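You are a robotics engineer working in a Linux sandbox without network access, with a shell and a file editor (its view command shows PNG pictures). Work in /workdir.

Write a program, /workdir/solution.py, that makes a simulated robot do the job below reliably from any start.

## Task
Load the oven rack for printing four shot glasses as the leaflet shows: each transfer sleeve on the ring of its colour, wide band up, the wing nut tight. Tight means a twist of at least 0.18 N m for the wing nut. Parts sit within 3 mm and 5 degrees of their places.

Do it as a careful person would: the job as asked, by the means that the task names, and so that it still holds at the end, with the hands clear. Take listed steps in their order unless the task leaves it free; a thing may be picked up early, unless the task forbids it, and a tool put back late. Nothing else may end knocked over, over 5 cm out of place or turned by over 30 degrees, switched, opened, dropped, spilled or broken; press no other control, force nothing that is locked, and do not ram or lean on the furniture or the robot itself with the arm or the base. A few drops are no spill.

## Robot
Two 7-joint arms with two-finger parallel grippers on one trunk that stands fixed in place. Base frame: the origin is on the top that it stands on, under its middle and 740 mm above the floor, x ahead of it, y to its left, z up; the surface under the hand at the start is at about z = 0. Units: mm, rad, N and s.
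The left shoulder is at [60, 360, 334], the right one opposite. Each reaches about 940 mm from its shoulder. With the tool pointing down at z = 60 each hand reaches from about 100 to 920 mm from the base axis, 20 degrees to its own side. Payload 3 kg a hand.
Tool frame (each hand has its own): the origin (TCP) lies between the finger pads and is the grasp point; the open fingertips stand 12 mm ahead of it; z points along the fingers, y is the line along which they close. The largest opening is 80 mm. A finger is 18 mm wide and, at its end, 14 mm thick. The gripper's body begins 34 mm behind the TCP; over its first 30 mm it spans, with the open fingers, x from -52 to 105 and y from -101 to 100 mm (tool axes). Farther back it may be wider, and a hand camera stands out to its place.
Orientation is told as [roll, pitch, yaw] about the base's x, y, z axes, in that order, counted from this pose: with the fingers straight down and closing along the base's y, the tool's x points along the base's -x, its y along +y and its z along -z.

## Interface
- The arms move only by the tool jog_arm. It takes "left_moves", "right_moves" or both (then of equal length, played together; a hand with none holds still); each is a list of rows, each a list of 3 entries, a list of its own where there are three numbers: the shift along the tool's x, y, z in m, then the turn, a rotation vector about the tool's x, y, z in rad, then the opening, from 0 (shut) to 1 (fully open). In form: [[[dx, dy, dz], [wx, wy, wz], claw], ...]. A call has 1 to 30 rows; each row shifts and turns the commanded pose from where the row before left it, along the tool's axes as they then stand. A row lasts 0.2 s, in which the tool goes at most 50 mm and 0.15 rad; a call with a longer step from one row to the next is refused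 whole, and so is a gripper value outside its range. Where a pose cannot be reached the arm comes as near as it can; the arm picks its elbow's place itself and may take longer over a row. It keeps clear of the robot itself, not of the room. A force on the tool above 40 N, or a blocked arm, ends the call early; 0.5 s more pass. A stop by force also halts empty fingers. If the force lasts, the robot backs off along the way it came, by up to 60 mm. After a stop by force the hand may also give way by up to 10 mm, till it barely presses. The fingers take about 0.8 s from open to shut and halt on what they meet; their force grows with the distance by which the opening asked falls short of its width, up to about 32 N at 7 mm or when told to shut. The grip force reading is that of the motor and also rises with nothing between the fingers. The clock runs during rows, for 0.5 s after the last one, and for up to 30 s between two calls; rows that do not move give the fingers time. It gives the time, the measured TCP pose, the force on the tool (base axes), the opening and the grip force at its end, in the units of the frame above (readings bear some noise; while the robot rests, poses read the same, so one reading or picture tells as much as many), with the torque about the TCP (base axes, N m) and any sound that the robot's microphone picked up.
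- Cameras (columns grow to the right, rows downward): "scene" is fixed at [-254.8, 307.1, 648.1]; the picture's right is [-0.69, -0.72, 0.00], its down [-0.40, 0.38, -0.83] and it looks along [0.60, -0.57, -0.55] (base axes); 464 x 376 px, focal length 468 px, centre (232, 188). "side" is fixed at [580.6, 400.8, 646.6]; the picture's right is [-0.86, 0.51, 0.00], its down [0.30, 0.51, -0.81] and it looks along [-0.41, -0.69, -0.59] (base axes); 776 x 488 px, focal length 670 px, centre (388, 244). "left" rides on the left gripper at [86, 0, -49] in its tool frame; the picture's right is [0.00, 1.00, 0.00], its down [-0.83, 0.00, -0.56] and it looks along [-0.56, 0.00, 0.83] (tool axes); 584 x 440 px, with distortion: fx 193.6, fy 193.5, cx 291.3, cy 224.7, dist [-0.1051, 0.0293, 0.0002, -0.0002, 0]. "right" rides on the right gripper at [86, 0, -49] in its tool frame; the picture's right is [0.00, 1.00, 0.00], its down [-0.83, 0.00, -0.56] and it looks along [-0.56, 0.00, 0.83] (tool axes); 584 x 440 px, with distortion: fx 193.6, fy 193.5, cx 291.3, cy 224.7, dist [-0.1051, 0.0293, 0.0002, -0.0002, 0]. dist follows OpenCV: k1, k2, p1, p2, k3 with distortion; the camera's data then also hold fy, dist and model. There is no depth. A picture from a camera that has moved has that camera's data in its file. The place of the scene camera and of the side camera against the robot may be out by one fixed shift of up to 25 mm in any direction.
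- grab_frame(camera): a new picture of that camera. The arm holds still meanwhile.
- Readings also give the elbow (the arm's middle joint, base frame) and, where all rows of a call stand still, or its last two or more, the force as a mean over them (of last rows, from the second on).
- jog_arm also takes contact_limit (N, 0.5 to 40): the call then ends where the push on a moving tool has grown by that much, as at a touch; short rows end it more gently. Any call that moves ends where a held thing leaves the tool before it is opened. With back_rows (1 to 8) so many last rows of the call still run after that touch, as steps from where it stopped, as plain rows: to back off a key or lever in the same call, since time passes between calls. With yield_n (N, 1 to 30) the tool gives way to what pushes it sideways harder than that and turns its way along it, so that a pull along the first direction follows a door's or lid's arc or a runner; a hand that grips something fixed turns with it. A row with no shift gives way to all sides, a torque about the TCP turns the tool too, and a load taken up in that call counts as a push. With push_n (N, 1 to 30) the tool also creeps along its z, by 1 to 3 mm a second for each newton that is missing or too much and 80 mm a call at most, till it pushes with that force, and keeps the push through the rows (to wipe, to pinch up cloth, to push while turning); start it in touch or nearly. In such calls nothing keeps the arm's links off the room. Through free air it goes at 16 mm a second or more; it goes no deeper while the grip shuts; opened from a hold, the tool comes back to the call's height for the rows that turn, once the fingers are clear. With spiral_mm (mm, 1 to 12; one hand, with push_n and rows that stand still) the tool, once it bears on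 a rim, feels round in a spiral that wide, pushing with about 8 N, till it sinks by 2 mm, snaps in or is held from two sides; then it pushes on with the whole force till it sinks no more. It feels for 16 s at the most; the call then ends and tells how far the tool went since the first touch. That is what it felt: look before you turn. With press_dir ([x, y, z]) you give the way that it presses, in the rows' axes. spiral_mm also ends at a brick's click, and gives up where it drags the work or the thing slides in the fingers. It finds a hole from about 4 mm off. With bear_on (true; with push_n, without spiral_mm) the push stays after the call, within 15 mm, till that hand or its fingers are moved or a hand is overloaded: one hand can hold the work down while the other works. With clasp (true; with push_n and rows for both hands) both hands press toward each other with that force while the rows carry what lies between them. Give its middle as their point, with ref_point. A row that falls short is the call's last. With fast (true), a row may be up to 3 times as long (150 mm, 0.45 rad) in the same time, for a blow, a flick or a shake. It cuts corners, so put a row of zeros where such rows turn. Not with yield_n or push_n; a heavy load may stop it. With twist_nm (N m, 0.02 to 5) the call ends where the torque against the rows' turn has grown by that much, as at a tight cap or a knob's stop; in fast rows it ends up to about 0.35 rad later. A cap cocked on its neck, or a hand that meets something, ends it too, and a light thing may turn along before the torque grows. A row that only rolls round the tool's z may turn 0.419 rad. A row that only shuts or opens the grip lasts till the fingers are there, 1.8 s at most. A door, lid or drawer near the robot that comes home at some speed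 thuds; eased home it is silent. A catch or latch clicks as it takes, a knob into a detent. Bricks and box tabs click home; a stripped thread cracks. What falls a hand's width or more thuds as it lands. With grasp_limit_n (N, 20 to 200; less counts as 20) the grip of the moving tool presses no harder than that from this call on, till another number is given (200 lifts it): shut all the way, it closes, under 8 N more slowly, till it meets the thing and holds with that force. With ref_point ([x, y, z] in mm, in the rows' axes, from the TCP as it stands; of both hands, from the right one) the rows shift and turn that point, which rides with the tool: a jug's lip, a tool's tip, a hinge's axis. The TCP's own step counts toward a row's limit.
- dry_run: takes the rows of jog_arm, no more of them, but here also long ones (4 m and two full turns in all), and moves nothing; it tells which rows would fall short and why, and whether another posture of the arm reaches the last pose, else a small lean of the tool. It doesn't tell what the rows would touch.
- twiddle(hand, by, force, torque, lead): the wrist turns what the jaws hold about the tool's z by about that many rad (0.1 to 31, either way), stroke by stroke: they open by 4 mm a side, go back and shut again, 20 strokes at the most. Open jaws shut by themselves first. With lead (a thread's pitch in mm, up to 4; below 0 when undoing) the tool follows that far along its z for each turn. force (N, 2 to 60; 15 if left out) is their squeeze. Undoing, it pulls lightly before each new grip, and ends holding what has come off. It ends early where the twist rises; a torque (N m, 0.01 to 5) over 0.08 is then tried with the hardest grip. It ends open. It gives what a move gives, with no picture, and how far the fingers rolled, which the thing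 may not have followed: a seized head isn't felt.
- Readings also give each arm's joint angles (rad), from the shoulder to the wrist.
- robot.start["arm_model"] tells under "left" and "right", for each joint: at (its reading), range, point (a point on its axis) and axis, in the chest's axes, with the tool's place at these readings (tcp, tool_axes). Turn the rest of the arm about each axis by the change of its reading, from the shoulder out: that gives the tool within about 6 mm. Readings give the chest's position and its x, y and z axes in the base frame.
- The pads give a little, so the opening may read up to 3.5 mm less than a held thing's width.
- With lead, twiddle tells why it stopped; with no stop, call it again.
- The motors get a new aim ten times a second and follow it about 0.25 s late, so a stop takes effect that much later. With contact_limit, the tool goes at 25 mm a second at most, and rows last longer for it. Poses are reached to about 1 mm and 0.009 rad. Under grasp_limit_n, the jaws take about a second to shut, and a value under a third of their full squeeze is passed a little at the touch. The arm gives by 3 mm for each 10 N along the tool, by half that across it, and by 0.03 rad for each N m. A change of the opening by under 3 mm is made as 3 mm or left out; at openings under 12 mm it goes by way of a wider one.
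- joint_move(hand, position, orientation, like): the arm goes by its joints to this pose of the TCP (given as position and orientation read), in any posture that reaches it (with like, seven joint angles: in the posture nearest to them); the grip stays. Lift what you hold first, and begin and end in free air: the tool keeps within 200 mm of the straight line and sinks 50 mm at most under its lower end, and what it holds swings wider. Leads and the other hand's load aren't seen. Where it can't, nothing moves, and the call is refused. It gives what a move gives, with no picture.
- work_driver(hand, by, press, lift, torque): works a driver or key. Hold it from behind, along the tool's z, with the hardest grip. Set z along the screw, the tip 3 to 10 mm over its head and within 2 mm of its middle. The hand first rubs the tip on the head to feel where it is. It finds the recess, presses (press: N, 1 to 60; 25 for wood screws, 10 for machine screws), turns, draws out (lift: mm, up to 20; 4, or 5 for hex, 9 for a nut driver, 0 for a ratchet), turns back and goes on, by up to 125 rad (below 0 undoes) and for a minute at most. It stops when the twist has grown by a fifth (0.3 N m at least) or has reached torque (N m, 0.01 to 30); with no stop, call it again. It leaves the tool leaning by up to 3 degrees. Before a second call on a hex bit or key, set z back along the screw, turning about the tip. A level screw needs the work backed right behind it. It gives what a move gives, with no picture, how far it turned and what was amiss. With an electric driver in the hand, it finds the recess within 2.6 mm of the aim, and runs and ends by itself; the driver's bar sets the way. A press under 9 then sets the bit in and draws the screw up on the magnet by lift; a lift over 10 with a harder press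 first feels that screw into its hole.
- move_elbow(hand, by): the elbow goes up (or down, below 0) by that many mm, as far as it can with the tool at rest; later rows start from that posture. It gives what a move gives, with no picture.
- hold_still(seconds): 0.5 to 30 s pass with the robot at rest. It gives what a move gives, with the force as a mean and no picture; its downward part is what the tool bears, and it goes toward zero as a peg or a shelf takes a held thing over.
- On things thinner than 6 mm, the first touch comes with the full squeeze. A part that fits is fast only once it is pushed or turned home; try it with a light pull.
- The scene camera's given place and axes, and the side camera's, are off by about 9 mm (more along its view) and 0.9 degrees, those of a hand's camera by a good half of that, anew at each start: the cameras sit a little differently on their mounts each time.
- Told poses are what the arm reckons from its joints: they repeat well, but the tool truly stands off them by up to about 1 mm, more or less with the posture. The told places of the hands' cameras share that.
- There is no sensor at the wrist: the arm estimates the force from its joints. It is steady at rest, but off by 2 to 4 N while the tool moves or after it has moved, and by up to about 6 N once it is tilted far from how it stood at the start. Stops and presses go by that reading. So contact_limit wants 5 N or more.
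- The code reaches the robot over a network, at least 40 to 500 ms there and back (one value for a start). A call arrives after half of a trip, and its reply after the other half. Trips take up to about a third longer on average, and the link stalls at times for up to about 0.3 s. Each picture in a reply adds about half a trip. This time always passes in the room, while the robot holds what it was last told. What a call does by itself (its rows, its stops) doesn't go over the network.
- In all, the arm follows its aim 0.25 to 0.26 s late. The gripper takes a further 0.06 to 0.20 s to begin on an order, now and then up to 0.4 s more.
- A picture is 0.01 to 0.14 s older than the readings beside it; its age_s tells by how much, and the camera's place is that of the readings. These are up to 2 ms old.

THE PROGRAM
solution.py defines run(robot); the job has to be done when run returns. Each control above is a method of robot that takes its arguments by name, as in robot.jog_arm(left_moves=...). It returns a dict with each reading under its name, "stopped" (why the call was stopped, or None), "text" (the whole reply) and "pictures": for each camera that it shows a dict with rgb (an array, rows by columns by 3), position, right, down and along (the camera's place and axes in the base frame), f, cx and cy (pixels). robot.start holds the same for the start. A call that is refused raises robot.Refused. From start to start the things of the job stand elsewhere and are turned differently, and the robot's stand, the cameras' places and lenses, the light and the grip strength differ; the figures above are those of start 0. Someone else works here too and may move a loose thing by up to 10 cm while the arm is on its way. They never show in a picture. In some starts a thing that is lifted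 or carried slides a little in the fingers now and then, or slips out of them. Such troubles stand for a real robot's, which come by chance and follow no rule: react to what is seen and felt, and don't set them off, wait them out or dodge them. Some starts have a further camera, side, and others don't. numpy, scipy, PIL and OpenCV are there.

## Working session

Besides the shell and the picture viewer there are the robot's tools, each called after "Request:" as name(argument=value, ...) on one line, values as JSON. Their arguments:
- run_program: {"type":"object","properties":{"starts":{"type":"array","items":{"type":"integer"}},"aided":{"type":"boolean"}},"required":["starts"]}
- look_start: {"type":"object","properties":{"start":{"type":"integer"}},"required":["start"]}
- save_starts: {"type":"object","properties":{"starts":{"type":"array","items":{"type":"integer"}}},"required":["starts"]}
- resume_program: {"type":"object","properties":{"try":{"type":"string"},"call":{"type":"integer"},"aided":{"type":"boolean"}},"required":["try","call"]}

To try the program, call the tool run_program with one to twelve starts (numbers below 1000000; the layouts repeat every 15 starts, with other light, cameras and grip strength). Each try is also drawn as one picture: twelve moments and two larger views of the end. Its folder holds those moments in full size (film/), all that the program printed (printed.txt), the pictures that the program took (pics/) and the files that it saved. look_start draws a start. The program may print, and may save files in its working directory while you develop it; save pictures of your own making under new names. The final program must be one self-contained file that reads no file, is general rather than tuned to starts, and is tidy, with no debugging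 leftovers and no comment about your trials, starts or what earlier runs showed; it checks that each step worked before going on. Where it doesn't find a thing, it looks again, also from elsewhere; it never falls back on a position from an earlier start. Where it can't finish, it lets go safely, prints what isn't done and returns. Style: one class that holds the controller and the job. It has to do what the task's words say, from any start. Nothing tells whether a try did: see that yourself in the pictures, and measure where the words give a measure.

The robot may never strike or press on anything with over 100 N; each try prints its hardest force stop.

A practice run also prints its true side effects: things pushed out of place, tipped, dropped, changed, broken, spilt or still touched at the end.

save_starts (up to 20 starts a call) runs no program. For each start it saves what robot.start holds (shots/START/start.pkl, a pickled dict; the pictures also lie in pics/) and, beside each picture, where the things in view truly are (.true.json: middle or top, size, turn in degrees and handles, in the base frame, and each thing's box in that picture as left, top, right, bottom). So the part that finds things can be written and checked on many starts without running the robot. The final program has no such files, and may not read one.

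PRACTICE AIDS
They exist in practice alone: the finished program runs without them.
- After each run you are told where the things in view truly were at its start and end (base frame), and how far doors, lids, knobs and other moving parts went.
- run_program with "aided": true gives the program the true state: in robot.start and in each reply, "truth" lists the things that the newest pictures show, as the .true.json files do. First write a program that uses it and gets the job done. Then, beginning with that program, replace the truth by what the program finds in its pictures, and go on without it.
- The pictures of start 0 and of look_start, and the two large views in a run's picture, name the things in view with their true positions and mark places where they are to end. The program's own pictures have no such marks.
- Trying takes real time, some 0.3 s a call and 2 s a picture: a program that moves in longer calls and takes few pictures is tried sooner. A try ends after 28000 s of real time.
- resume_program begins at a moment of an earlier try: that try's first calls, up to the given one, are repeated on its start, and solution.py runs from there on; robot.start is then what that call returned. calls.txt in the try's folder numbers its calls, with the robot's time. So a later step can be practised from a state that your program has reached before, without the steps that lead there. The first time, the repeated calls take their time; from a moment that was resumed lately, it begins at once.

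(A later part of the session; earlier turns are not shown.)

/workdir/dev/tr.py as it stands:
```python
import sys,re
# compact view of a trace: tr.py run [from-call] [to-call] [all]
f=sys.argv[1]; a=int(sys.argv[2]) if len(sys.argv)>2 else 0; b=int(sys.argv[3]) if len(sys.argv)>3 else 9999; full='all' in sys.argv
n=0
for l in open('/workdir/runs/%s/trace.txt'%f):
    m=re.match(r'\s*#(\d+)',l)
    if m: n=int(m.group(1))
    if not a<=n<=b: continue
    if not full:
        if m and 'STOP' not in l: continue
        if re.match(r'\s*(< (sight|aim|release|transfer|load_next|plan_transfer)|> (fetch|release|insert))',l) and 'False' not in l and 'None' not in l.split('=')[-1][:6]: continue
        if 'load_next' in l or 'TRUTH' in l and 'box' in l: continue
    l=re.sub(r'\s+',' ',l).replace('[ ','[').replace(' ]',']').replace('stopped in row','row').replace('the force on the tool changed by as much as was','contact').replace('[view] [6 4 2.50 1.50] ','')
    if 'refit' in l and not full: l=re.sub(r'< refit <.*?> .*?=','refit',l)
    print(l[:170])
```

```bash
cd /workdir; tail -1 runs/021_start*/trace.txt; echo; python dev/tr.py 021_start6 465 9999 all | grep -v "hold_" | cut -c1-150 | head -70; echo ...; grep -n "hold_" runs/021_start6/trace.txt | tail -75 | awk '{for(i=1;i<=NF;i++) if($i=="Tz") printf "%s ", $(i+1)}'; echo;  python dev/tr.py 021_start6 690 9999 all | grep -v "hold_" | cut -c1-190 | head -50
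```

```text
 #465 pic [145] 
 TRUTH wing nut [442.0, -345.0, 11.0] yaw -12.0 tilt 0 [0.0, 22.0] 
 < refit <nut [444.26 -346.41 -0.] y168 q0.60> [view] = <nut [442.84 -344.58 -0.] y168 q0.63> 
 < deliver = True (10s) 
 #466 jog_a r t531 [407.0, -325.7, 171.8] [-3, 19, 144] F [1.0, -0.7, 0.3] Tz -0.25 w 33.8 0.0 
 < transfer = False (47s) 
 < load_next nut [rod] = False (48s) 
 > survey 
 #467 joint r t534 [500.3, -454.5, 158.5] [17, 27, -110] F [3.7, 0.2, -1.5] Tz 0.02 w 33.8 0.0 q [-1.8, -0.1, 1.6, 2.6, 1.4, 0.5, 0.5] 
 #468 joint r t536 [370.8, -492.3, 210.9] [-37, -6, -49] F [0.8, -1.2, -2.3] Tz -0.28 w 33.8 0.1 q [-1.5, -1.2, 1.5, 2.7, 0.7, 1.2, 0.1] 
 #469 joint r t538 [411.3, -429.8, 394.1] [0, 5, 0] F [2.3, -0.1, -0.7] Tz -0.17 w 33.8 0.1 q [-1.2, -0.9, 0.8, 2.4, 0.5, 1.5, -0.7] 
 #470 pic [146] 
 #471 joint r t540 [348.3, -339.9, 389.7] [0, 8, 0] F [1.9, -0.7, 0.2] Tz -0.05 w 33.8 0.0 q [-0.6, -0.9, 0.5, 2.6, 0.4, 1.6, -0.3] 
 #472 pic [147] 
 #473 joint r t542 [412.2, -249.8, 393.6] [0, 5, 0] F [2.1, -3.1, -0.9] Tz 0.04 w 33.8 0.2 q [-0.6, -0.7, 0.7, 2.4, 0.4, 1.5, -0.1] 
 #474 pic [148] 
 #475 joint r t543 [366.2, -109.6, 386.4] [0, 10, 0] F [1.5, -0.4, -0.7] Tz -0.06 w 33.8 0.0 q [-0.5, -0.7, 0.9, 2.3, 0.6, 1.6, 0.2] 
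 #476 pic [149] 
 #477 joint r t545 [267.9, -126.4, 331.1] [0, 34, 50] F [2.1, -0.4, -0.6] Tz -0.28 w 33.8 0.0 q [-0.1, -0.5, 0.9, 2.4, 0.2, 1.7, -0.3] 
 #478 pic [150] 
 #479 joint r t547 [333.9, -290.1, 331.7] [0, 34, 0] F [1.0, -1.1, -1.9] Tz -0.06 w 33.8 0.0 q [-0.5, -0.5, 0.6, 2.5, 0.3, 1.7, -0.1] 
 #480 pic [151] 
 #481 joint r t548 [437.1, -370.3, 332.4] [0, 32, 0] F [0.9, -0.7, -1.3] Tz -0.04 w 33.8 0.2 q [-0.7, -0.2, 0.6, 2.2, 0.1, 1.7, -0.1] 
 #482 pic [152] 
 #483 joint r t550 [315.0, -475.8, 331.3] [0, 34, -35] F [1.8, -0.9, -2.1] Tz -0.02 w 33.8 0.0 q [-0.9, -0.5, 0.3, 2.5, 0.2, 1.7, -0.0] 
 #484 pic [153] 
 < views_from [8] = [8] (11s) 
 < calibrate <rack [277.37 -396.6 0.24] y5 q0.73> [8] = True 
 < find_rack [8] = True 
 #485 joint r t552 [331.4, -461.1, 167.5] [0, 40, -45] F [2.1, -4.7, -1.4] Tz -0.08 w 33.8 0.2 q [-1.3, -0.1, 0.8, 2.6, 0.2, 1.3, 0.1] 
 #486 pic [154] 
 #487 joint r t554 [337.6, -397.2, 144.9] [0, 30, 0] F [2.3, -3.3, -1.2] Tz -0.09 w 33.8 0.1 q [-1.1, -0.2, 1.0, 2.7, 0.1, 1.1, -0.2] 
 #488 pic [155] 
 #489 joint r t555 [327.0, -318.4, 167.3] [0, 40, 55] F [0.9, -0.5, -1.7] Tz -0.22 w 33.8 0.1 q [-0.7, -0.4, 1.1, 2.8, -0.1, 1.1, -0.6] 
 #490 pic [156] 
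 < views_from [[30 -40 260 -45 40] [90 0 250 0 52] [10 0 230 0 30] [30 50 260 55 40]] [277.38 -396.79 0.24] = [view view view] (3s) 
 < calibrate <rack [277.38 -396.79 0.24] y5 q0.73> [11] = True 
 < spot_parts [11] nut 1 = [<nut [442.08 -345.16 -0.] y167 q0.60>] 
 < find_wall [11] = -689.50 
 < map_clutter [8] = arr(382, 4) (11s) 
 < survey = None (29s) 
 < plan_transfer <nut [442.08 -345.16 -0.] y167 q0.60> <nut [277.93 -396.88 111.24] y5 @rod> = {pitch=0.45 side=0 ease=0.94 pick={yaw=8.94 ease=1.02 h
 > transfer <nut [442.08 -345.16 -0.] y167 q0.60> <nut [277.93 -396.88 111.24] y5 @rod> {pitch=0.45 side=0 ease=0.94 pick={yaw=8.94 ease=1.02 hover=[4
 > fetch <nut [442.08 -345.16 -0.] y167 q0.60> {pitch=0.45 side=0 ease=0.94 pick={yaw=8.94 ease=1.02 hover=[442.08 -345.16 154.]} place={yaw=5.85 ease
 #491 joint r t574 [448.5, -217.7, 157.3] [18, 21, -134] F [1.6, 1.0, -0.6] Tz -0.1 w 33.8 0.1 q [-1.3, -0.2, 2.0, 2.6, 1.9, -0.1, 1.2] 
 #492 joint r t575 [439.7, -344.8, 169.7] [0, 26, 152] F [2.7, 0.9, -1.7] Tz -0.41 w 33.8 0.1 q [-1.6, -0.1, 2.0, 2.5, 2.4, -0.3, 1.6] 
 #493 jog_a r t576 [439.8, -344.4, 169.8] [0, 26, 152] F [2.6, 0.6, -1.2] Tz -0.42 w 33.8 0.2 
 #494 pic [157] 
 < refit <nut [442.08 -345.16 -0.] y167 q0.60> = <nut [443.4 -344.7 -0.] y169 q0.65> 
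 < sight <nut [443.4 -344.7 -0.] y169 q0.60> = True 
 #495 jog_a r t578 [442.0, -343.9, 40.1] [0, 26, 154] F [1.4, 0.7, 3.1] Tz -0.07 w 33.8 0.1 
 #496 pic [158] 
 < refit <nut [443.4 -344.7 -0.] y169 q0.60> = <nut [443.86 -345.15 -0.] y167 q0.61> 
 < sight <nut [443.86 -345.15 -0.] y167 q0.60> = True 
 #497 jog_a r t579 [441.9, -343.6, 37.6] [0, 26, 153] F [0.3, 0.1, 1.0] Tz 0.1 w 33.8 0.0 
 #498 jog_a r t581 [442.6, -344.9, 15.3] [0, 26, 152] F [0.9, 0.0, 1.1] Tz 0.12 w 33.8 0.1 {'contact_limit': 7} 
 #499 jog_a r t582 [442.6, -344.8, 15.3] [0, 26, 152] F [1.0, 0.0, 1.1] Tz 0.12 w 16.0 40.5 
 #500 jog_a r t584 [441.9, -344.2, 40.8] [0, 26, 152] F [1.7, -0.2, -0.1] Tz -0.18 w 0.0 31.0 STOP row 4 (right hand): the held thing left the tool; t
 #501 jog_a r t586 [440.5, -344.9, 169.9] [0, 26, 152] F [2.6, -0.7, -0.8] Tz -0.16 w 0.0 30.9 
 < fetch = False (10s) 
 #502 jog_a r t587 [440.6, -344.9, 169.6] [0, 26, 152] F [2.6, -0.7, -0.6] Tz -0.13 w 34.0 0.0 
 < transfer = False (10s) 
 < load_next nut [rod] = False (11s) 
 > survey 
 #503 joint r t589 [492.4, -403.1, 158.4] [19, 24, -128] F [3.2, 0.6, 1.0] Tz -0.07 w 34.0 0.0 q [-1.5, -0.3, 1.5, 2.7, 1.8, 0.4, 0.7] 
 #504 joint r t592 [477.6, -438.9, 271.3] [0, 2, -13] F [1.8, 1.1, -0.9] Tz -0.09 w 34.0 0.1 q [-1.1, -0.4, 0.9, 2.5, 0.4, 1.0, -0.3] 
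 #505 joint r t593 [411.3, -430.2, 393.4] [0, 5, 0] F [3.0, -0.4, -1.6] Tz -0.18 w 34.0 0.0 q [-1.1, -0.8, 0.7, 2.4, 0.4, 1.5, -0.6] 
 #506 pic [159] 
 TRUTH wing nut [441.0, -343.0, 11.0] yaw -7.0 tilt 0 [0.0, 22.0] 
 #507 joint r t595 [347.9, -339.7, 389.9] [0, 8, 0] F [3.1, -1.9, 0.1] Tz -0.07 w 34.0 0.0 q [-0.6, -0.9, 0.5, 2.6, 0.4, 1.6, -0.3] 
...
-0.16 -0.14 -0.15 -0.16 -0.16 -0.16 -0.16 -0.15 -0.17 -0.16 -0.16 -0.15 -0.17 -0.17 -0.17 -0.18 -0.22 -0.25 -0.24 -0.18 -0.15 -0.16 -0.04 -0.04 -0.04 -0.28 -0.28 -0.29 -0.1 -0.1 -0.1 -0.13 -0.13 -0.11 -0.17 -0.15 -0.15 -0.13 -0.14 -0.14 -0.07 -0.09 -0.07 -0.05 -0.05 -0.04 -0.08 -0.07 -0.06 -0.07 -0.06 -0.08 
 #690 jog_a l t847 [276.9, -396.9, 127.1] [0, 0, 89] F [1.5, 1.2, -1.4] Tz -0.04 w 55.7 0.0 
 #691 jog_a l t850 [277.4, -397.3, 128.0] [0, 0, -90] F [1.6, 1.8, -0.9] Tz -0.22 w 55.7 0.2 
 #692 jog_a l t851 [277.0, -396.4, 127.8] [0, 0, -91] F [-1.3, 1.4, -0.5] Tz -0.15 w 16.7 40.2 
 #693 jog_a l t857 [277.0, -396.9, 127.3] [0, 0, 90] F [-2.3, -3.1, -2.7] Tz -0.28 w 16.7 39.8 {'twist_nm': 0.25} 
 < twist 3 = -0.28 (4s) 
 #697 jog_a l t862 [277.0, -396.9, 127.2] [0, 0, 90] F [0.1, 0.5, -2.8] Tz -0.23 w 55.7 0.0 
 #698 jog_a l t864 [277.6, -396.6, 128.0] [0, 0, -89] F [0.5, 0.7, 0.0] Tz -0.14 w 55.7 0.0 
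 #699 jog_a l t866 [277.3, -396.2, 128.0] [0, 0, -90] F [-0.9, 1.2, -0.5] Tz -0.15 w 16.7 39.7 
 #700 jog_a l t874 [276.9, -397.4, 127.5] [0, 0, 90] F [-0.6, -5.0, -1.8] Tz -0.11 w 16.7 40.1 {'twist_nm': 0.25} 
 < twist 3 = -0.10 (3s) 
 #704 jog_a l t879 [276.9, -397.3, 127.4] [0, 0, 90] F [1.0, -0.3, -1.9] Tz -0.11 w 55.7 0.0 
 #705 jog_a l t882 [278.4, -396.6, 128.3] [0, 0, -90] F [0.2, 1.1, -2.4] Tz -0.13 w 55.7 0.0 
 #706 jog_a l t883 [276.9, -396.8, 128.1] [0, 0, -90] F [-2.3, 1.5, -1.4] Tz -0.09 w 16.6 40.8 
 #707 jog_a l t888 [277.0, -397.2, 127.5] [0, 0, 90] F [-1.2, -1.9, -1.5] Tz -0.11 w 16.6 39.7 {'twist_nm': 0.25} 
 < twist 3 = -0.12 (3s) 
 #711 jog_a l t892 [276.9, -397.2, 127.4] [0, 0, 87] F [-1.3, -2.3, -1.0] Tz -0.17 w 16.6 39.8 {'twist_nm': 0.25} 
 < twist 3 = -0.16 (4s) 
 #715 jog_a l t897 [277.9, -396.5, 127.2] [0, 0, 87] F [1.7, 0.5, -1.3] Tz -0.16 w 55.4 0.0 
 #716 jog_a l t900 [277.4, -395.9, 127.1] [0, 0, -93] F [1.6, -0.3, -1.0] Tz -0.13 w 55.4 0.2 
 #717 jog_a l t901 [277.0, -397.1, 128.4] [0, 0, -93] F [0.2, -2.8, 0.8] Tz -0.11 w 16.6 39.9 
 #718 jog_a l t906 [276.9, -396.6, 127.8] [0, 0, 89] F [-2.4, -1.5, -1.5] Tz -0.15 w 16.6 40.2 {'twist_nm': 0.25} 
 < twist 3 = -0.14 (3s) 
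 #722 jog_a l t911 [276.9, -396.6, 127.7] [0, 0, 89] F [0.3, 1.0, -2.1] Tz -0.14 w 55.4 0.1 
 #723 jog_a l t914 [278.0, -396.8, 127.7] [0, 0, -91] F [1.3, -0.1, 0.0] Tz -0.1 w 55.4 0.0 
 #724 jog_a l t915 [277.2, -397.0, 128.2] [0, 0, -91] F [0.3, 0.6, -0.4] Tz -0.18 w 16.6 40.1 
 #725 jog_a l t921 [277.2, -396.6, 127.6] [0, 0, 89] F [-2.2, -2.2, -0.8] Tz -0.09 w 16.6 39.8 {'twist_nm': 0.25} 
 < twist 3 = -0.08 (3s) 
 #729 jog_a l t926 [277.2, -396.6, 127.5] [0, 0, 89] F [0.4, 0.6, -1.2] Tz -0.08 w 55.4 0.1 
 #730 jog_a l t929 [278.0, -396.7, 128.2] [0, 0, -91] F [1.4, 1.2, -1.3] Tz -0.13 w 55.4 0.0 
 #731 jog_a l t930 [277.1, -396.8, 127.9] [0, 0, -91] F [0.6, 2.0, -1.1] Tz -0.13 w 16.6 40.2 
 #732 jog_a l t936 [277.0, -396.8, 127.2] [0, 0, 90] F [-0.6, -1.1, -1.6] Tz -0.06 w 16.6 39.7 {'twist_nm': 0.25} 
 < twist 3 = -0.05 (4s) 
 #736 jog_a l t940 [277.0, -396.8, 127.2] [0, 0, 86] F [0.2, -1.6, -1.6] Tz -0.08 w 16.6 40.2 {'twist_nm': 0.25} 
 < twist 3 = -0.07 (3s) 
 #740 jog_a l t945 [277.0, -396.8, 127.1] [0, 0, 86] F [2.8, 2.2, -1.6] Tz -0.13 w 55.4 0.1 
 #741 jog_a l t947 [277.1, -397.2, 128.6] [0, 0, -93] F [1.4, 0.9, -2.4] Tz -0.05 w 55.4 0.1 
 #742 jog_a l t948 [277.2, -396.4, 127.4] [0, 0, -94] F [0.0, 0.4, -2.6] Tz -0.12 w 15.6 40.3 
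 #743 jog_a l t954 [278.1, -398.0, 130.1] [0, 0, 89] F [1.0, -3.5, -0.2] Tz -0.07 w 2.6 40.2 {'twist_nm': 0.25} 
 < twist 3 = -0.07 (10s) 
 #747 jog_a l t959 [278.2, -397.9, 130.0] [0, 0, 89] F [0.7, 1.0, -2.6] Tz -0.12 w 56.2 0.0 
 #748 jog_a l t962 [277.7, -397.0, 128.0] [0, 0, -90] F [0.5, 1.7, -2.9] Tz -0.15 w 56.2 0.0 
 #749 jog_a l t963 [277.0, -396.9, 130.6] [0, 0, -90] F [0.0, 0.5, 1.3] Tz -0.1 w 2.6 40.1 
 #750 jog_a l t965 [277.0, -396.8, 130.5] [0, 0, -90] F [1.0, -0.1, -3.0] Tz -0.11 w 56.3 0.1 
 < run_down 1.52 -0.16 = False (190s) 
 #751 jog_a l t966 [277.7, -396.2, 197.4] [0, 0, -90] F [-0.3, -0.6, -3.7] Tz -0.14 w 56.3 0.1 
 #752 pic [212] 
 TRUTH wing nut [278.0, -397.0, 115.0] yaw -92.0 tilt 0 [104.0, 126.0] 
 < refit <nut [278.58 -396.13 111.7] y-9 q0.59 @rod> [view] = <nut [277.27 -391.82 116.9] y-10 q0.36 @rod> 
 #753 joint l t970 [301.1, 360.1, 563.4] [0, 26, 0] F [3.1, 0.6, -1.0] Tz 0.0 w 56.3 0.1 q [0.0, -0.6, -0.0, 2.0, 0.0, 2.2, 0.0] 
Traceback (most recent call last): tail: option used in invalid context -- 1
Exception ignored on flushing sys.stdout:
BrokenPipeError: [Errno 32] Broken pipe
```

```bash
cd /workdir; python dev/tr.py 021_start3 125 9999 all | cut -c1-190 | head -70;  echo; python dev/tr.py 021_start0 215 9999 | cut -c1-190 | grep -v "measure_held\|refit <rack" | head -60
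```

```text
 #125 pic [37] 
 < measure_held view = [0.35 [-0.14 0.17 -0.91 0.23 1.36 -0.]] 
 < refit <rack [273.09 -382.65 0.52] y-0 q0.92> = <rack [272.93 -382.32 0.33] y-0 q0.92> 
 < aim green = [315.8 -425.45 8.33] 
 #126 jog_a r t159 [318.2, -426.3, 121.5] [0, 30, -46] F [0.2, 1.8, 3.1] Tz 0.24 w 36.5 20.9 
 #127 jog_a r t161 [317.4, -425.5, 97.7] [-1, 30, -46] F [2.1, 0.7, 1.6] Tz 0.21 w 36.5 21.1 {'contact_limit': 6} STOP row 2 (right hand): contact asked; the commanded po
 #128 jog_a r t162 [318.0, -425.5, 122.1] [-1, 30, -45] F [1.6, 0.3, 0.7] Tz 0.21 w 36.5 21.2 
 #129 pic [38] 
 < measure_held view = [0.33 [-1.36 0.01 -0.4 -0.36 -0.44 -0.]] 
 < refit <rack [272.93 -382.32 0.33] y-0 q0.92> = <rack [272.83 -382.52 0.67] y-0 q0.92> 
 < aim green = [315.7 -425.65 8.67] 
 #130 jog_a r t163 [318.0, -427.4, 122.5] [0, 31, -45] F [1.7, -0.5, 0.3] Tz 0.15 w 36.5 20.7 
 #131 pic [39] 
 TRUTH white shot glass [317.0, -426.0, 73.0] yaw -124.0 tilt 1 [33.0, 113.0] 
 < measure_held view = [0.33 [-0.5 0.58 -0.26 -0.01 0.04 -0.]] 
 < refit <rack [272.83 -382.52 0.67] y-0 q0.92> = <rack [272.88 -382.27 0.55] y-0 q0.92> 
 < aim green = [315.75 -425.4 8.55] 
 #132 jog_a r t164 [319.1, -428.1, 122.2] [-1, 31, -46] F [1.7, 0.4, 0.9] Tz 0.03 w 36.5 20.5 
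 #133 pic [40] 
 < measure_held view = [0.31 [0.76 -1.29 -1.05 0.46 -0.09 0.]] 
 < refit <rack [272.88 -382.27 0.55] y-0 q0.92> = <rack [272.95 -382.4 0.69] y-0 q0.92> 
 < aim green = [315.83 -425.52 8.69] 
 #134 jog_a r t165 [318.9, -426.5, 124.0] [-1, 31, -45] F [1.9, -0.1, 1.2] Tz 0.09 w 36.5 21.1 
 #135 pic [41] 
 TRUTH white shot glass [317.0, -425.0, 75.0] yaw -123.0 tilt 1 [34.0, 115.0] 
 < measure_held view = [0.34 [-0.46 -0.04 -0.54 0.14 0.36 -0.]] 
 < refit <rack [272.95 -382.4 0.69] y-0 q0.92> = <rack [272.82 -382.29 0.56] y-0 q0.92> 
 < aim green = [315.67 -425.44 8.56] 
 #136 jog_a r t166 [319.0, -426.2, 123.7] [-1, 30, -45] F [1.5, -0.5, 0.4] Tz 0.11 w 36.5 21.3 
 #137 jog_a r t168 [319.2, -426.2, 97.1] [-1, 30, -46] F [-0.7, 1.0, -0.3] Tz 0.11 w 36.5 20.8 {'contact_limit': 6} STOP row 2 (right hand): contact asked; the commanded 
 #138 jog_a r t170 [318.8, -427.2, 124.7] [-1, 31, -45] F [2.1, -1.5, 2.1] Tz 0.01 w 36.5 21.1 
 #139 pic [42] 
 TRUTH white shot glass [317.0, -425.0, 77.0] yaw -124.0 tilt 1 [36.0, 117.0] 
 < measure_held view = [0.38 [0.94 0.44 -1.29 0.17 0.18 -0.]] 
 < refit <rack [272.82 -382.29 0.56] y-0 q0.92> = <rack [272.96 -382.35 0.49] y-0 q0.92> 
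 < aim green = [315.83 -425.48 8.49] 
 #140 jog_a r t172 [318.6, -425.9, 95.6] [-1, 30, -46] F [2.1, 2.1, 3.2] Tz 0.17 w 36.5 20.5 {'contact_limit': 6} STOP row 2 (right hand): contact asked; the commanded po
 #141 jog_a r t173 [318.2, -425.9, 125.9] [-1, 30, -46] F [1.7, 0.8, 0.9] Tz 0.18 w 36.5 20.7 
 #142 pic [43] 
 < measure_held view = [0.40 [0.12 0.19 -0.93 0.06 0.31 -0.]] 
 < refit <rack [272.96 -382.35 0.49] y-0 q0.92> = <rack [272.87 -382. 0.42] y-0 q0.92> 
 < aim green = [315.72 -425.15 8.42] 
 #143 jog_a r t174 [318.2, -426.0, 126.6] [-2, 30, -46] F [1.9, 1.6, 0.4] Tz 0.19 w 36.5 21.1 
 #144 pic [44] 
 TRUTH white shot glass [316.0, -425.0, 79.0] yaw -124.0 tilt 0 [39.0, 119.0] 
 < measure_held view = [0.38 [0.19 -0.15 -0.33 0.07 0.08 -0.]] 
 < refit <rack [272.87 -382. 0.42] y-0 q0.92> = <rack [272.79 -382.21 0.49] y-0 q0.92> 
 < aim green = [315.65 -425.35 8.49] 
 #145 jog_a r t176 [318.5, -425.8, 95.5] [-2, 30, -46] F [0.7, -1.7, 1.3] Tz 0.25 w 36.5 21.4 {'contact_limit': 6} STOP row 2 (right hand): contact asked; the commanded p
 #146 jog_a r t178 [317.1, -426.0, 126.7] [-1, 30, -46] F [2.9, 0.1, -0.8] Tz 0.18 w 36.5 20.8 
 < insert = False (20s) 
 #147 jog_a r t179 [316.8, -426.6, 152.0] [-1, 30, -46] F [2.2, -0.7, 1.4] Tz 0.13 w 36.5 20.9 
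 #148 jog_a r t180 [347.0, -454.0, 186.3] [-2, 30, -46] F [0.3, 1.0, 2.0] Tz 0.15 w 36.5 21.2 
 < deliver = False (23s) 
 > deliver <glass [130.01 -513.09 -0.] y0 q0.63> <glass [129.81 -513.43 0.] y0 q0.63> {yaw=5.50 ease=0.65 hover=[129.81 -513.43 105.]} 0.00 
 #149 joint r t182 [140.5, -553.4, 276.6] [-41, 31, -57] F [3.2, -0.3, 3.0] Tz 0.01 w 36.5 20.7 q [-1.8, -1.5, 1.3, 2.9, 0.4, 1.5, -0.7] 
 #150 joint r t183 [132.1, -515.3, 178.7] [0, 34, -45] F [0.4, 1.2, 1.4] Tz 0.11 w 36.5 20.9 q [-2.0, -1.3, 1.3, 2.9, 0.8, 1.6, -1.0] 
 #151 pic [45] 
 TRUTH white shot glass [129.0, -511.0, 132.0] yaw -124.0 tilt 4 [90.0, 174.0] 
 < measure_held view = [0.45 [0.41 0.17 0.43 0.08 0.34 0.]] 
 #152 jog_a r t185 [131.1, -513.7, 105.9] [-1, 30, -46] F [2.6, -0.2, 0.7] Tz 0.15 w 36.5 21.0 
 #153 jog_a r t186 [131.6, -514.2, 86.9] [-2, 29, -46] F [1.9, -0.4, 1.1] Tz 0.15 w 36.5 20.9 {'contact_limit': 6} STOP row 2 (right hand): contact asked; the commanded p
 < stand [129.81 -513.43 0.] 0.00 = False 
 #154 jog_a r t187 [131.6, -513.9, 112.2] [-1, 30, -46] F [0.4, 0.8, 0.6] Tz 0.18 w 36.5 21.4 
 #155 jog_a r t189 [132.0, -513.4, 185.8] [-1, 29, -46] F [2.8, 0.7, 1.0] Tz 0.18 w 36.5 20.6 
 < deliver = False (5s) 
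Traceback (most recent call last): 
 File "solution.py", line 1286, in run 
 try: x.run() 
 ~~~~~^^ 

 < fetch = False (4s) 
 < transfer = False (5s) 
 > survey 
 < views_from [8] = [7] (8s) 
 < calibrate <rack [255.06 -265.1 0.5] y-0 q0.91> [7] = True 
 < find_rack [7] = True 
 < views_from [[30 -40 260 -45 40] [90 0 250 0 52] [10 0 230 0 30] [30 50 260 55 40]] [254.54 -264.88 0.5] = [view view view] (4s) 
 < calibrate <rack [254.54 -264.88 0.5] y0 q0.91> [10] = True 
 < spot_parts [10] sleeve 1 = [<sleeve:pink [158.4 -494.7 -0.] y0 q0.66>] 
 < spot_parts [10] wrap 4 = [<wrap [221.95 -147.44 0.] y0 q0.71> <wrap [273.17 -53.92 0.] y-0 q0.70> <wrap [297.63 -148.04 0.] y0 q0.68> <wrap [103.89 -93.9 -0.] y-0 q0.6
 < spot_parts [10] cross 1 = [<cross [455.04 -107.85 -0.] y33 q0.82>] 
 < spot_parts [10] nut 1 = [<nut [367.49 -242.68 -0.] y161 q0.68>] 
 < find_wall [10] = -581.50 
 < map_clutter [7] = arr(348, 4) (11s) 
 < survey = None (29s) 
 < plan_transfer <sleeve:pink [158.4 -494.7 -0.] y0 q0.66> <sleeve [211.16 -308.31 8.5] y0 @pink> = None 
 > relay <sleeve:pink [158.4 -494.7 -0.] y0 q0.66> <sleeve [211.16 -308.31 8.5] y0 @pink> 0 
 < relay = [<sleeve [475. -310. 0.] y7> {pitch=1.15 side=0 ease=0.15 pick={yaw=0.52 ease=0.43 hover=[193.04 -474.7 105.]} place={yaw=1.95 ease=1.35 hover=[460.1 -272.88 1
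 > transfer <sleeve:pink [158.4 -494.7 -0.] y0 q0.66> <sleeve [475. -310. 0.] y7> {pitch=1.15 side=0 ease=0.15 pick={yaw=0.52 ease=0.43 hover=[193.04 -474.7 105.]} place=
 refit <sleeve:pink [158.32 -494.48 -0.] y0 q0.71> 
 < fetch = False (10s) 
 < transfer = False (11s) 
 > survey 
 < views_from [8] = [7] (9s) 
 < calibrate <rack [254.15 -265.3 0.5] y0 q0.91> [7] = True 
 < find_rack [7] = True 
 < views_from [[30 -40 260 -45 40] [90 0 250 0 52] [10 0 230 0 30] [30 50 260 55 40]] [254.64 -266.21 0.5] = [view view view] (4s) 
 < calibrate <rack [254.64 -266.21 0.5] y-0 q0.91> [10] = True 
 < spot_parts [10] sleeve 1 = [<sleeve:pink [158.46 -494.93 0.] y-0 q0.70>] 
 < spot_parts [10] wrap 4 = [<wrap [104.8 -93.78 -0.] y-0 q0.76> <wrap [222.67 -147.32 0.] y-0 q0.75> <wrap [273.73 -54.11 0.] y0 q0.75> <wrap [298.21 -148.15 0.] y-0 q0.
 < spot_parts [10] cross 1 = [<cross [455.8 -108.82 0.] y33 q0.90>] 
 < spot_parts [10] nut 1 = [<nut [367.72 -242.78 -0.] y161 q0.73>] 
 < find_wall [10] = -590.50 
 < map_clutter [7] = arr(330, 4) (10s) 
 < survey = None (28s) 
 > relay <sleeve:pink [158.46 -494.93 0.] y-0 q0.70> <sleeve [211.59 -308.28 8.5] y-0 @pink> 0.16 
 < relay = None (11s) 
 > transfer <sleeve:pink [158.46 -494.93 0.] y-0 q0.70> <sleeve [211.59 -308.28 8.5] y-0 @pink> {pitch=0.73 side=0 ease=0.01 pick={yaw=0.26 ease=0.05 hover=[197.1 -484.58
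 refit <sleeve:pink [158.63 -494.53 0.] y-0 q0.67> 
 TRUTH flower transfer sleeve [98.0, -511.0, 37.0] yaw -84.0 tilt 0 [0.0, 74.0] 
 refit <sleeve:pink [157.39 -494.97 0.] y-0 q0.06> 
 < sight <sleeve:pink [158.63 -494.53 0.] y-0 q0.70> = False 
 < fetch = False (14s) 
 < transfer = False (14s) 
 > survey 
 < views_from [8] = [8] (10s) 
 < calibrate <rack [254.66 -265.35 0.5] y-0 q0.91> [8] = True 
 < find_rack [8] = True 
 < views_from [[30 -40 260 -45 40] [90 0 250 0 52] [10 0 230 0 30] [30 50 260 55 40]] [254.47 -264.5 0.5] = [view view view] (3s) 
 < calibrate <rack [254.47 -264.5 0.5] y0 q0.91> [11] = True 
 < spot_parts [11] sleeve 1 = [<sleeve:pink [97.62 -512.2 0.] y0 q0.69>] 
 < spot_parts [11] wrap 4 = [<wrap [222.87 -147.34 0.] y0 q0.73> <wrap [104.64 -93.7 -0.] y-0 q0.72> <wrap [274.11 -53.75 0.] y0 q0.70> <wrap [298.51 -148.14 0.] y-0 q0.7
 < spot_parts [11] cross 1 = [<cross [456.19 -108.27 0.] y33 q0.86>] 
 < spot_parts [11] nut 1 = [<nut [368.39 -242.91 -0.] y160 q0.71>] 
 < find_wall [11] = -581.50 
 < map_clutter [8] = arr(336, 4) (12s) 
 < survey = None (31s) 
 < plan_transfer <sleeve:pink [97.62 -512.2 0.] y0 q0.69> <sleeve [211.98 -308.46 8.5] y-0 @pink> = None 
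 > relay <sleeve:pink [97.62 -512.2 0.] y0 q0.69> <sleeve [211.98 -308.46 8.5] y-0 @pink> 0 
 < plan_transfer <sleeve:pink [97.62 -512.2 0.] y0 q0.69> <sleeve [475. -310. 0.] y7> = None 
```

```bash
cd /workdir; python dev/tr.py 021_start0 203 216 all | cut -c1-260 | tail -22; echo ....; grep -n "pitch=1.15" -A16 runs/021_start0/trace.txt | grep -v "^.*plan_transfer\|> transfer\|> fetch\|< relay" | cut -c1-330 | head -14; echo; echo START6;  python dev/tr.py 021_start6 432 464 all | cut -c1-175 | grep -v "refit <rack\|< aim\|pic \[" | head -70
```

```text
 #209 jog_a r t244 [300.2, -221.0, 165.9] [0, 34, 30] F [0.2, 1.5, -0.9] Tz 0.11 w 56.2 0.0 
 #210 jog_a r t246 [335.1, -201.6, 187.0] [0, 34, 29] F [0.6, 1.4, -0.2] Tz 0.09 w 56.2 0.1 
 #211 pic [66] 
 TRUTH wave transfer sleeve [298.0, -222.0, 45.0] yaw -45.0 tilt 0 [8.0, 82.0] 
 < refit <sleeve:blue [297.42 -222.4 8.3] y-30 q0.66 @blue> [view] = <sleeve:blue [297.43 -222.44 8.3] y-30 q0.51 @blue> 
 < deliver = True (15s) 
 < transfer = True (21s) 
 < load_next sleeve [pink blue] = True (22s) 
 < plan_transfer <sleeve:pink [159.34 -494.48 -0.] y-0 q0.60> <sleeve [212.04 -308.08 8.5] y-0 @pink> = None 
 > relay <sleeve:pink [159.34 -494.48 -0.] y-0 q0.60> <sleeve [212.04 -308.08 8.5] y-0 @pink> 0 
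 < plan_transfer <sleeve:pink [159.34 -494.48 -0.] y-0 q0.60> <sleeve [475. -310. 0.] y7> = {pitch=1.15 side=0 ease=0.17 pick={yaw=0.52 ease=0.45 hover=[193.98 -474.48 10
 < plan_transfer <sleeve [475. -310. 0.] y7> <sleeve [212.04 -308.08 8.5] y-0 @pink> <sleeve:pink [159.34 -494.48 -0.] y-0 q0.60> = {pitch=0.73 side=0 ease=0.12 pick={yaw
 < relay = [<sleeve [475. -310. 0.] y7> {pitch=1.15 side=0 ease=0.17 pick={yaw=0.52 ease=0.45 hover=[193.98 -474.48 105.]} place={yaw=1.95 ease=1.34 hover=[460.1 -272.88 
 > transfer <sleeve:pink [159.34 -494.48 -0.] y-0 q0.60> <sleeve [475. -310. 0.] y7> {pitch=1.15 side=0 ease=0.17 pick={yaw=0.52 ease=0.45 hover=[193.98 -474.48 105.]} pl
 > fetch <sleeve:pink [159.34 -494.48 -0.] y-0 q0.60> {pitch=1.15 side=0 ease=0.17 pick={yaw=0.52 ease=0.45 hover=[193.98 -474.48 105.]} place={yaw=1.95 ease=1.34 hover=[
 #212 joint r t250 [197.2, -472.5, 173.0] [0, 66, 30] F [0.7, 1.9, -1.0] Tz 0.18 w 56.2 0.0 q [-1.2, -0.4, 1.2, 2.9, -0.3, 1.3, -0.5] 
 #213 jog_a r t251 [197.5, -472.4, 173.0] [0, 66, 30] F [0.7, 1.9, -1.1] Tz 0.17 w 56.2 0.1 
 #214 pic [67] 
 < refit <sleeve:pink [159.34 -494.48 -0.] y-0 q0.60> = <sleeve:pink [158.81 -493.88 -0.] y-0 q0.69> 
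 < sight <sleeve:pink [158.81 -493.88 -0.] y-0 q0.60> = True 
 #215 jog_a r t252 [177.6, -483.7, 126.9] [1, 66, 31] F [0.1, 2.7, -1.0] Tz 0.15 w 56.2 0.0 
 #216 jog_a r t253 [177.5, -483.6, 126.9] [1, 66, 31] F [0.1, 2.8, -0.9] Tz 0.17 w 56.2 0.1 
....
460-      #212 joint r t250 [197.2, -472.5, 173.0] [0, 66, 30] F [0.7, 1.9, -1.0] Tz 0.18 w 56.2 0.0 q [-1.2, -0.4, 1.2, 2.9, -0.3, 1.3, -0.5]   
461-      #213 jog_a r t251 [197.5, -472.4, 173.0] [0, 66, 30] F [0.7, 1.9, -1.1] Tz 0.17 w 56.2 0.1   
462-      #214 pic [67]
463-     < refit <sleeve:pink [ 159.34 -494.48   -0.  ] y-0 q0.60> [view] [6 4 2.50 1.50] = <sleeve:pink [ 158.81 -493.88   -0.  ] y-0 q0.69>
464-    < sight <sleeve:pink [ 158.81 -493.88   -0.  ] y-0 q0.60> = True
465-      #215 jog_a r t252 [177.6, -483.7, 126.9] [1, 66, 31] F [0.1, 2.7, -1.0] Tz 0.15 w 56.2 0.0   
466-      #216 jog_a r t253 [177.5, -483.6, 126.9] [1, 66, 31] F [0.1, 2.8, -0.9] Tz 0.17 w 56.2 0.1   
467-      #217 jog_a r t254 [177.4, -483.6, 126.8] [0, 66, 30] F [0.4, 2.7, -0.4] Tz 0.17 w 56.2 0.0   
468-      #218 jog_a r t255 [198.1, -471.4, 172.8] [0, 66, 30] F [0.8, 2.9, -1.6] Tz 0.06 w 56.2 0.2   
469-   < fetch  = False (4s)
470-      #219 jog_a r t256 [198.1, -471.4, 172.8] [0, 66, 30] F [0.7, 3.0, -1.6] Tz 0.07 w 56.2 0.1   
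471-  < transfer  = False (5s)
472- < load_next sleeve [pink] = False (7s)
473- > survey 

START6
 TRUTH wing nut [280.0, -398.0, 134.0] yaw -174.0 tilt 1 [123.0, 145.0] 
 < measure_held view = [0.57 [0.43 0.17 -0.52 0.28 2.7 0.38]] 
 #433 jog_a r t502 [280.8, -397.6, 142.6] [-1, 29, -18] F [1.3, -1.3, -2.6] Tz -0.28 w 15.8 40.2 
 < measure_held view = [0.60 [0.12 -0.09 -0.01 0.19 1.17 -0.23]] 
 #435 jog_a r t502 [281.5, -397.1, 141.4] [-1, 27, -17] F [1.0, -0.3, -3.5] Tz -0.01 w 15.8 40.4 
 < measure_held view = [0.60 [-0.4 -0.09 -0.03 0.07 0.38 -0.]] 
 #437 jog_a r t504 [281.6, -398.2, 142.3] [-1, 27, -18] F [1.4, 0.2, -2.7] Tz -0.01 w 15.8 40.0 
 TRUTH wing nut [280.0, -398.0, 135.0] yaw -175.0 tilt 4 [123.0, 148.0] 
 < measure_held view = [0.57 [0.33 0.54 0.17 0.01 -0.36 0.13]] 
 #439 jog_a r t504 [280.2, -397.5, 142.0] [-1, 27, -17] F [1.9, 0.1, -1.2] Tz 0.02 w 15.8 40.4 
 #440 jog_a r t506 [280.7, -397.7, 135.4] [-1, 27, -17] F [2.1, -1.6, -1.9] Tz -0.09 w 15.8 40.0 {'contact_limit': 6} STOP row 1 (right hand): contact asked; the commande
 #441 jog_a r t506 [280.7, -397.6, 142.8] [-1, 28, -18] F [1.5, -2.1, -3.0] Tz -0.22 w 15.8 40.2 
 < measure_held view = [0.47 [0.86 -0.82 -1.05 0.17 3.54 0.7]] 
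 #443 jog_a r t508 [279.0, -398.1, 142.8] [-1, 23, -18] F [1.2, -0.1, -2.9] Tz -0.14 w 15.8 40.1 
 TRUTH wing nut [278.0, -398.0, 136.0] yaw -176.0 tilt 1 [125.0, 147.0] 
 < measure_held view = [0.52 [0.57 0.64 -0.13 0.2 1.68 -0.1]] 
 #445 jog_a r t508 [280.1, -396.8, 142.8] [-1, 21, -18] F [1.5, -1.0, -1.5] Tz -0.19 w 15.8 39.6 
 < measure_held view = [0.51 [-0.17 -0.35 -0.01 0.14 0.48 -0.16]] 
 #447 jog_a r t510 [279.0, -397.5, 142.7] [-2, 21, -18] F [2.1, -1.2, -1.4] Tz -0.17 w 15.8 39.4 
 TRUTH wing nut [278.0, -398.0, 136.0] yaw -175.0 tilt 3 [124.0, 148.0] 
 < measure_held view = [0.53 [-0.19 0.23 0.43 0.19 -0.09 -0.1]] 
 #449 jog_a r t511 [279.0, -397.5, 134.8] [-2, 21, -18] F [0.8, -0.4, -0.8] Tz -0.23 w 15.8 39.9 {'contact_limit': 6} STOP row 1 (right hand): contact asked; the commande
 #450 jog_a r t512 [279.1, -397.0, 142.7] [-2, 21, -19] F [1.9, -1.3, -3.1] Tz -0.3 w 15.8 39.8 
 < measure_held view = [0.53 [0.07 -0.2 -0.2 0.18 1.07 0.15]] 
 #452 jog_a r t513 [279.0, -396.6, 135.0] [-2, 21, -18] F [1.8, 0.4, -2.8] Tz 0.06 w 15.8 40.2 {'contact_limit': 6} STOP row 1 (right hand): contact asked; the commanded 
 #453 jog_a r t514 [279.9, -396.8, 142.7] [-2, 20, -19] F [1.8, -0.2, -2.1] Tz -0.04 w 15.8 39.7 
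 < insert = False (22s) 
 #454 jog_a r t515 [279.7, -396.7, 165.9] [-2, 20, -18] F [1.8, -1.1, -3.3] Tz -0.13 w 15.8 40.3 
 #455 jog_a r t516 [318.9, -404.3, 165.0] [-2, 20, -19] F [-0.2, -0.9, -2.1] Tz -0.2 w 15.8 40.1 
 < deliver = False (28s) 
 > deliver <nut [446.57 -346.02 -0.] y162 q0.60> <nut [444.46 -345.09 -0.] y168 q0.60> {yaw=8.95 ease=0.85 hover=[408.88 -326.81 154.]} 2.93 
 REFUSED joint_move [406.39771154891497, -325.52941275720343, 169.14518786277517] it found no way there; nothing moved 
 #456 joint r t519 [458.6, -341.3, 164.3] [20, 8, -100] F [1.3, -1.1, -0.5] Tz -0.11 w 15.8 40.1 q [-1.1, -0.6, 1.4, 2.8, 1.5, 0.5, 0.7] 
 REFUSED joint_move [406.39771154891497, -325.52941275720343, 169.14518786277517] it found no way there; nothing moved 
 #457 joint r t521 [457.4, -333.0, 172.8] [19, 26, -148] F [2.6, -0.2, 1.0] Tz -0.07 w 15.8 39.9 q [-1.1, -0.5, 1.5, 2.8, 1.9, 0.1, 1.3] 
 #458 joint r t522 [406.3, -325.6, 168.8] [0, 34, 153] F [0.9, 0.0, 0.4] Tz 0.15 w 15.8 40.0 q [-1.0, -0.4, 1.6, 2.7, 2.3, -0.2, 1.9] 
 TRUTH wing nut [408.0, -327.0, 162.0] yaw -4.0 tilt 12 [147.0, 178.0] 
 < measure_held view = [0.56 [-0.55 0.34 -0.34 0.04 0.25 0.29]] 
 #460 jog_a r t524 [443.2, -342.4, 43.0] [-3, 20, 144] F [0.8, -1.0, -0.1] Tz 0.01 w 15.8 40.3 
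 #461 jog_a r t526 [442.5, -344.9, 17.8] [-2, 19, 144] F [2.8, 0.2, 1.6] Tz 0.21 w 15.8 40.2 {'contact_limit': 6} 
 < stand [444.46 -345.09 -0.] 2.93 = True (3s) 
 #462 jog_a r t527 [442.4, -344.9, 17.7] [-2, 19, 144] F [2.6, 0.1, 1.4] Tz 0.2 w 33.8 0.1 
 #463 jog_a r t528 [442.8, -345.6, 42.2] [-2, 19, 144] F [2.4, -0.4, -0.7] Tz -0.22 w 33.8 0.0 
 #464 jog_a r t530 [407.0, -326.0, 171.9] [-3, 19, 144] F [0.8, -0.9, -0.2] Tz -0.26 w 33.8 0.0 
```

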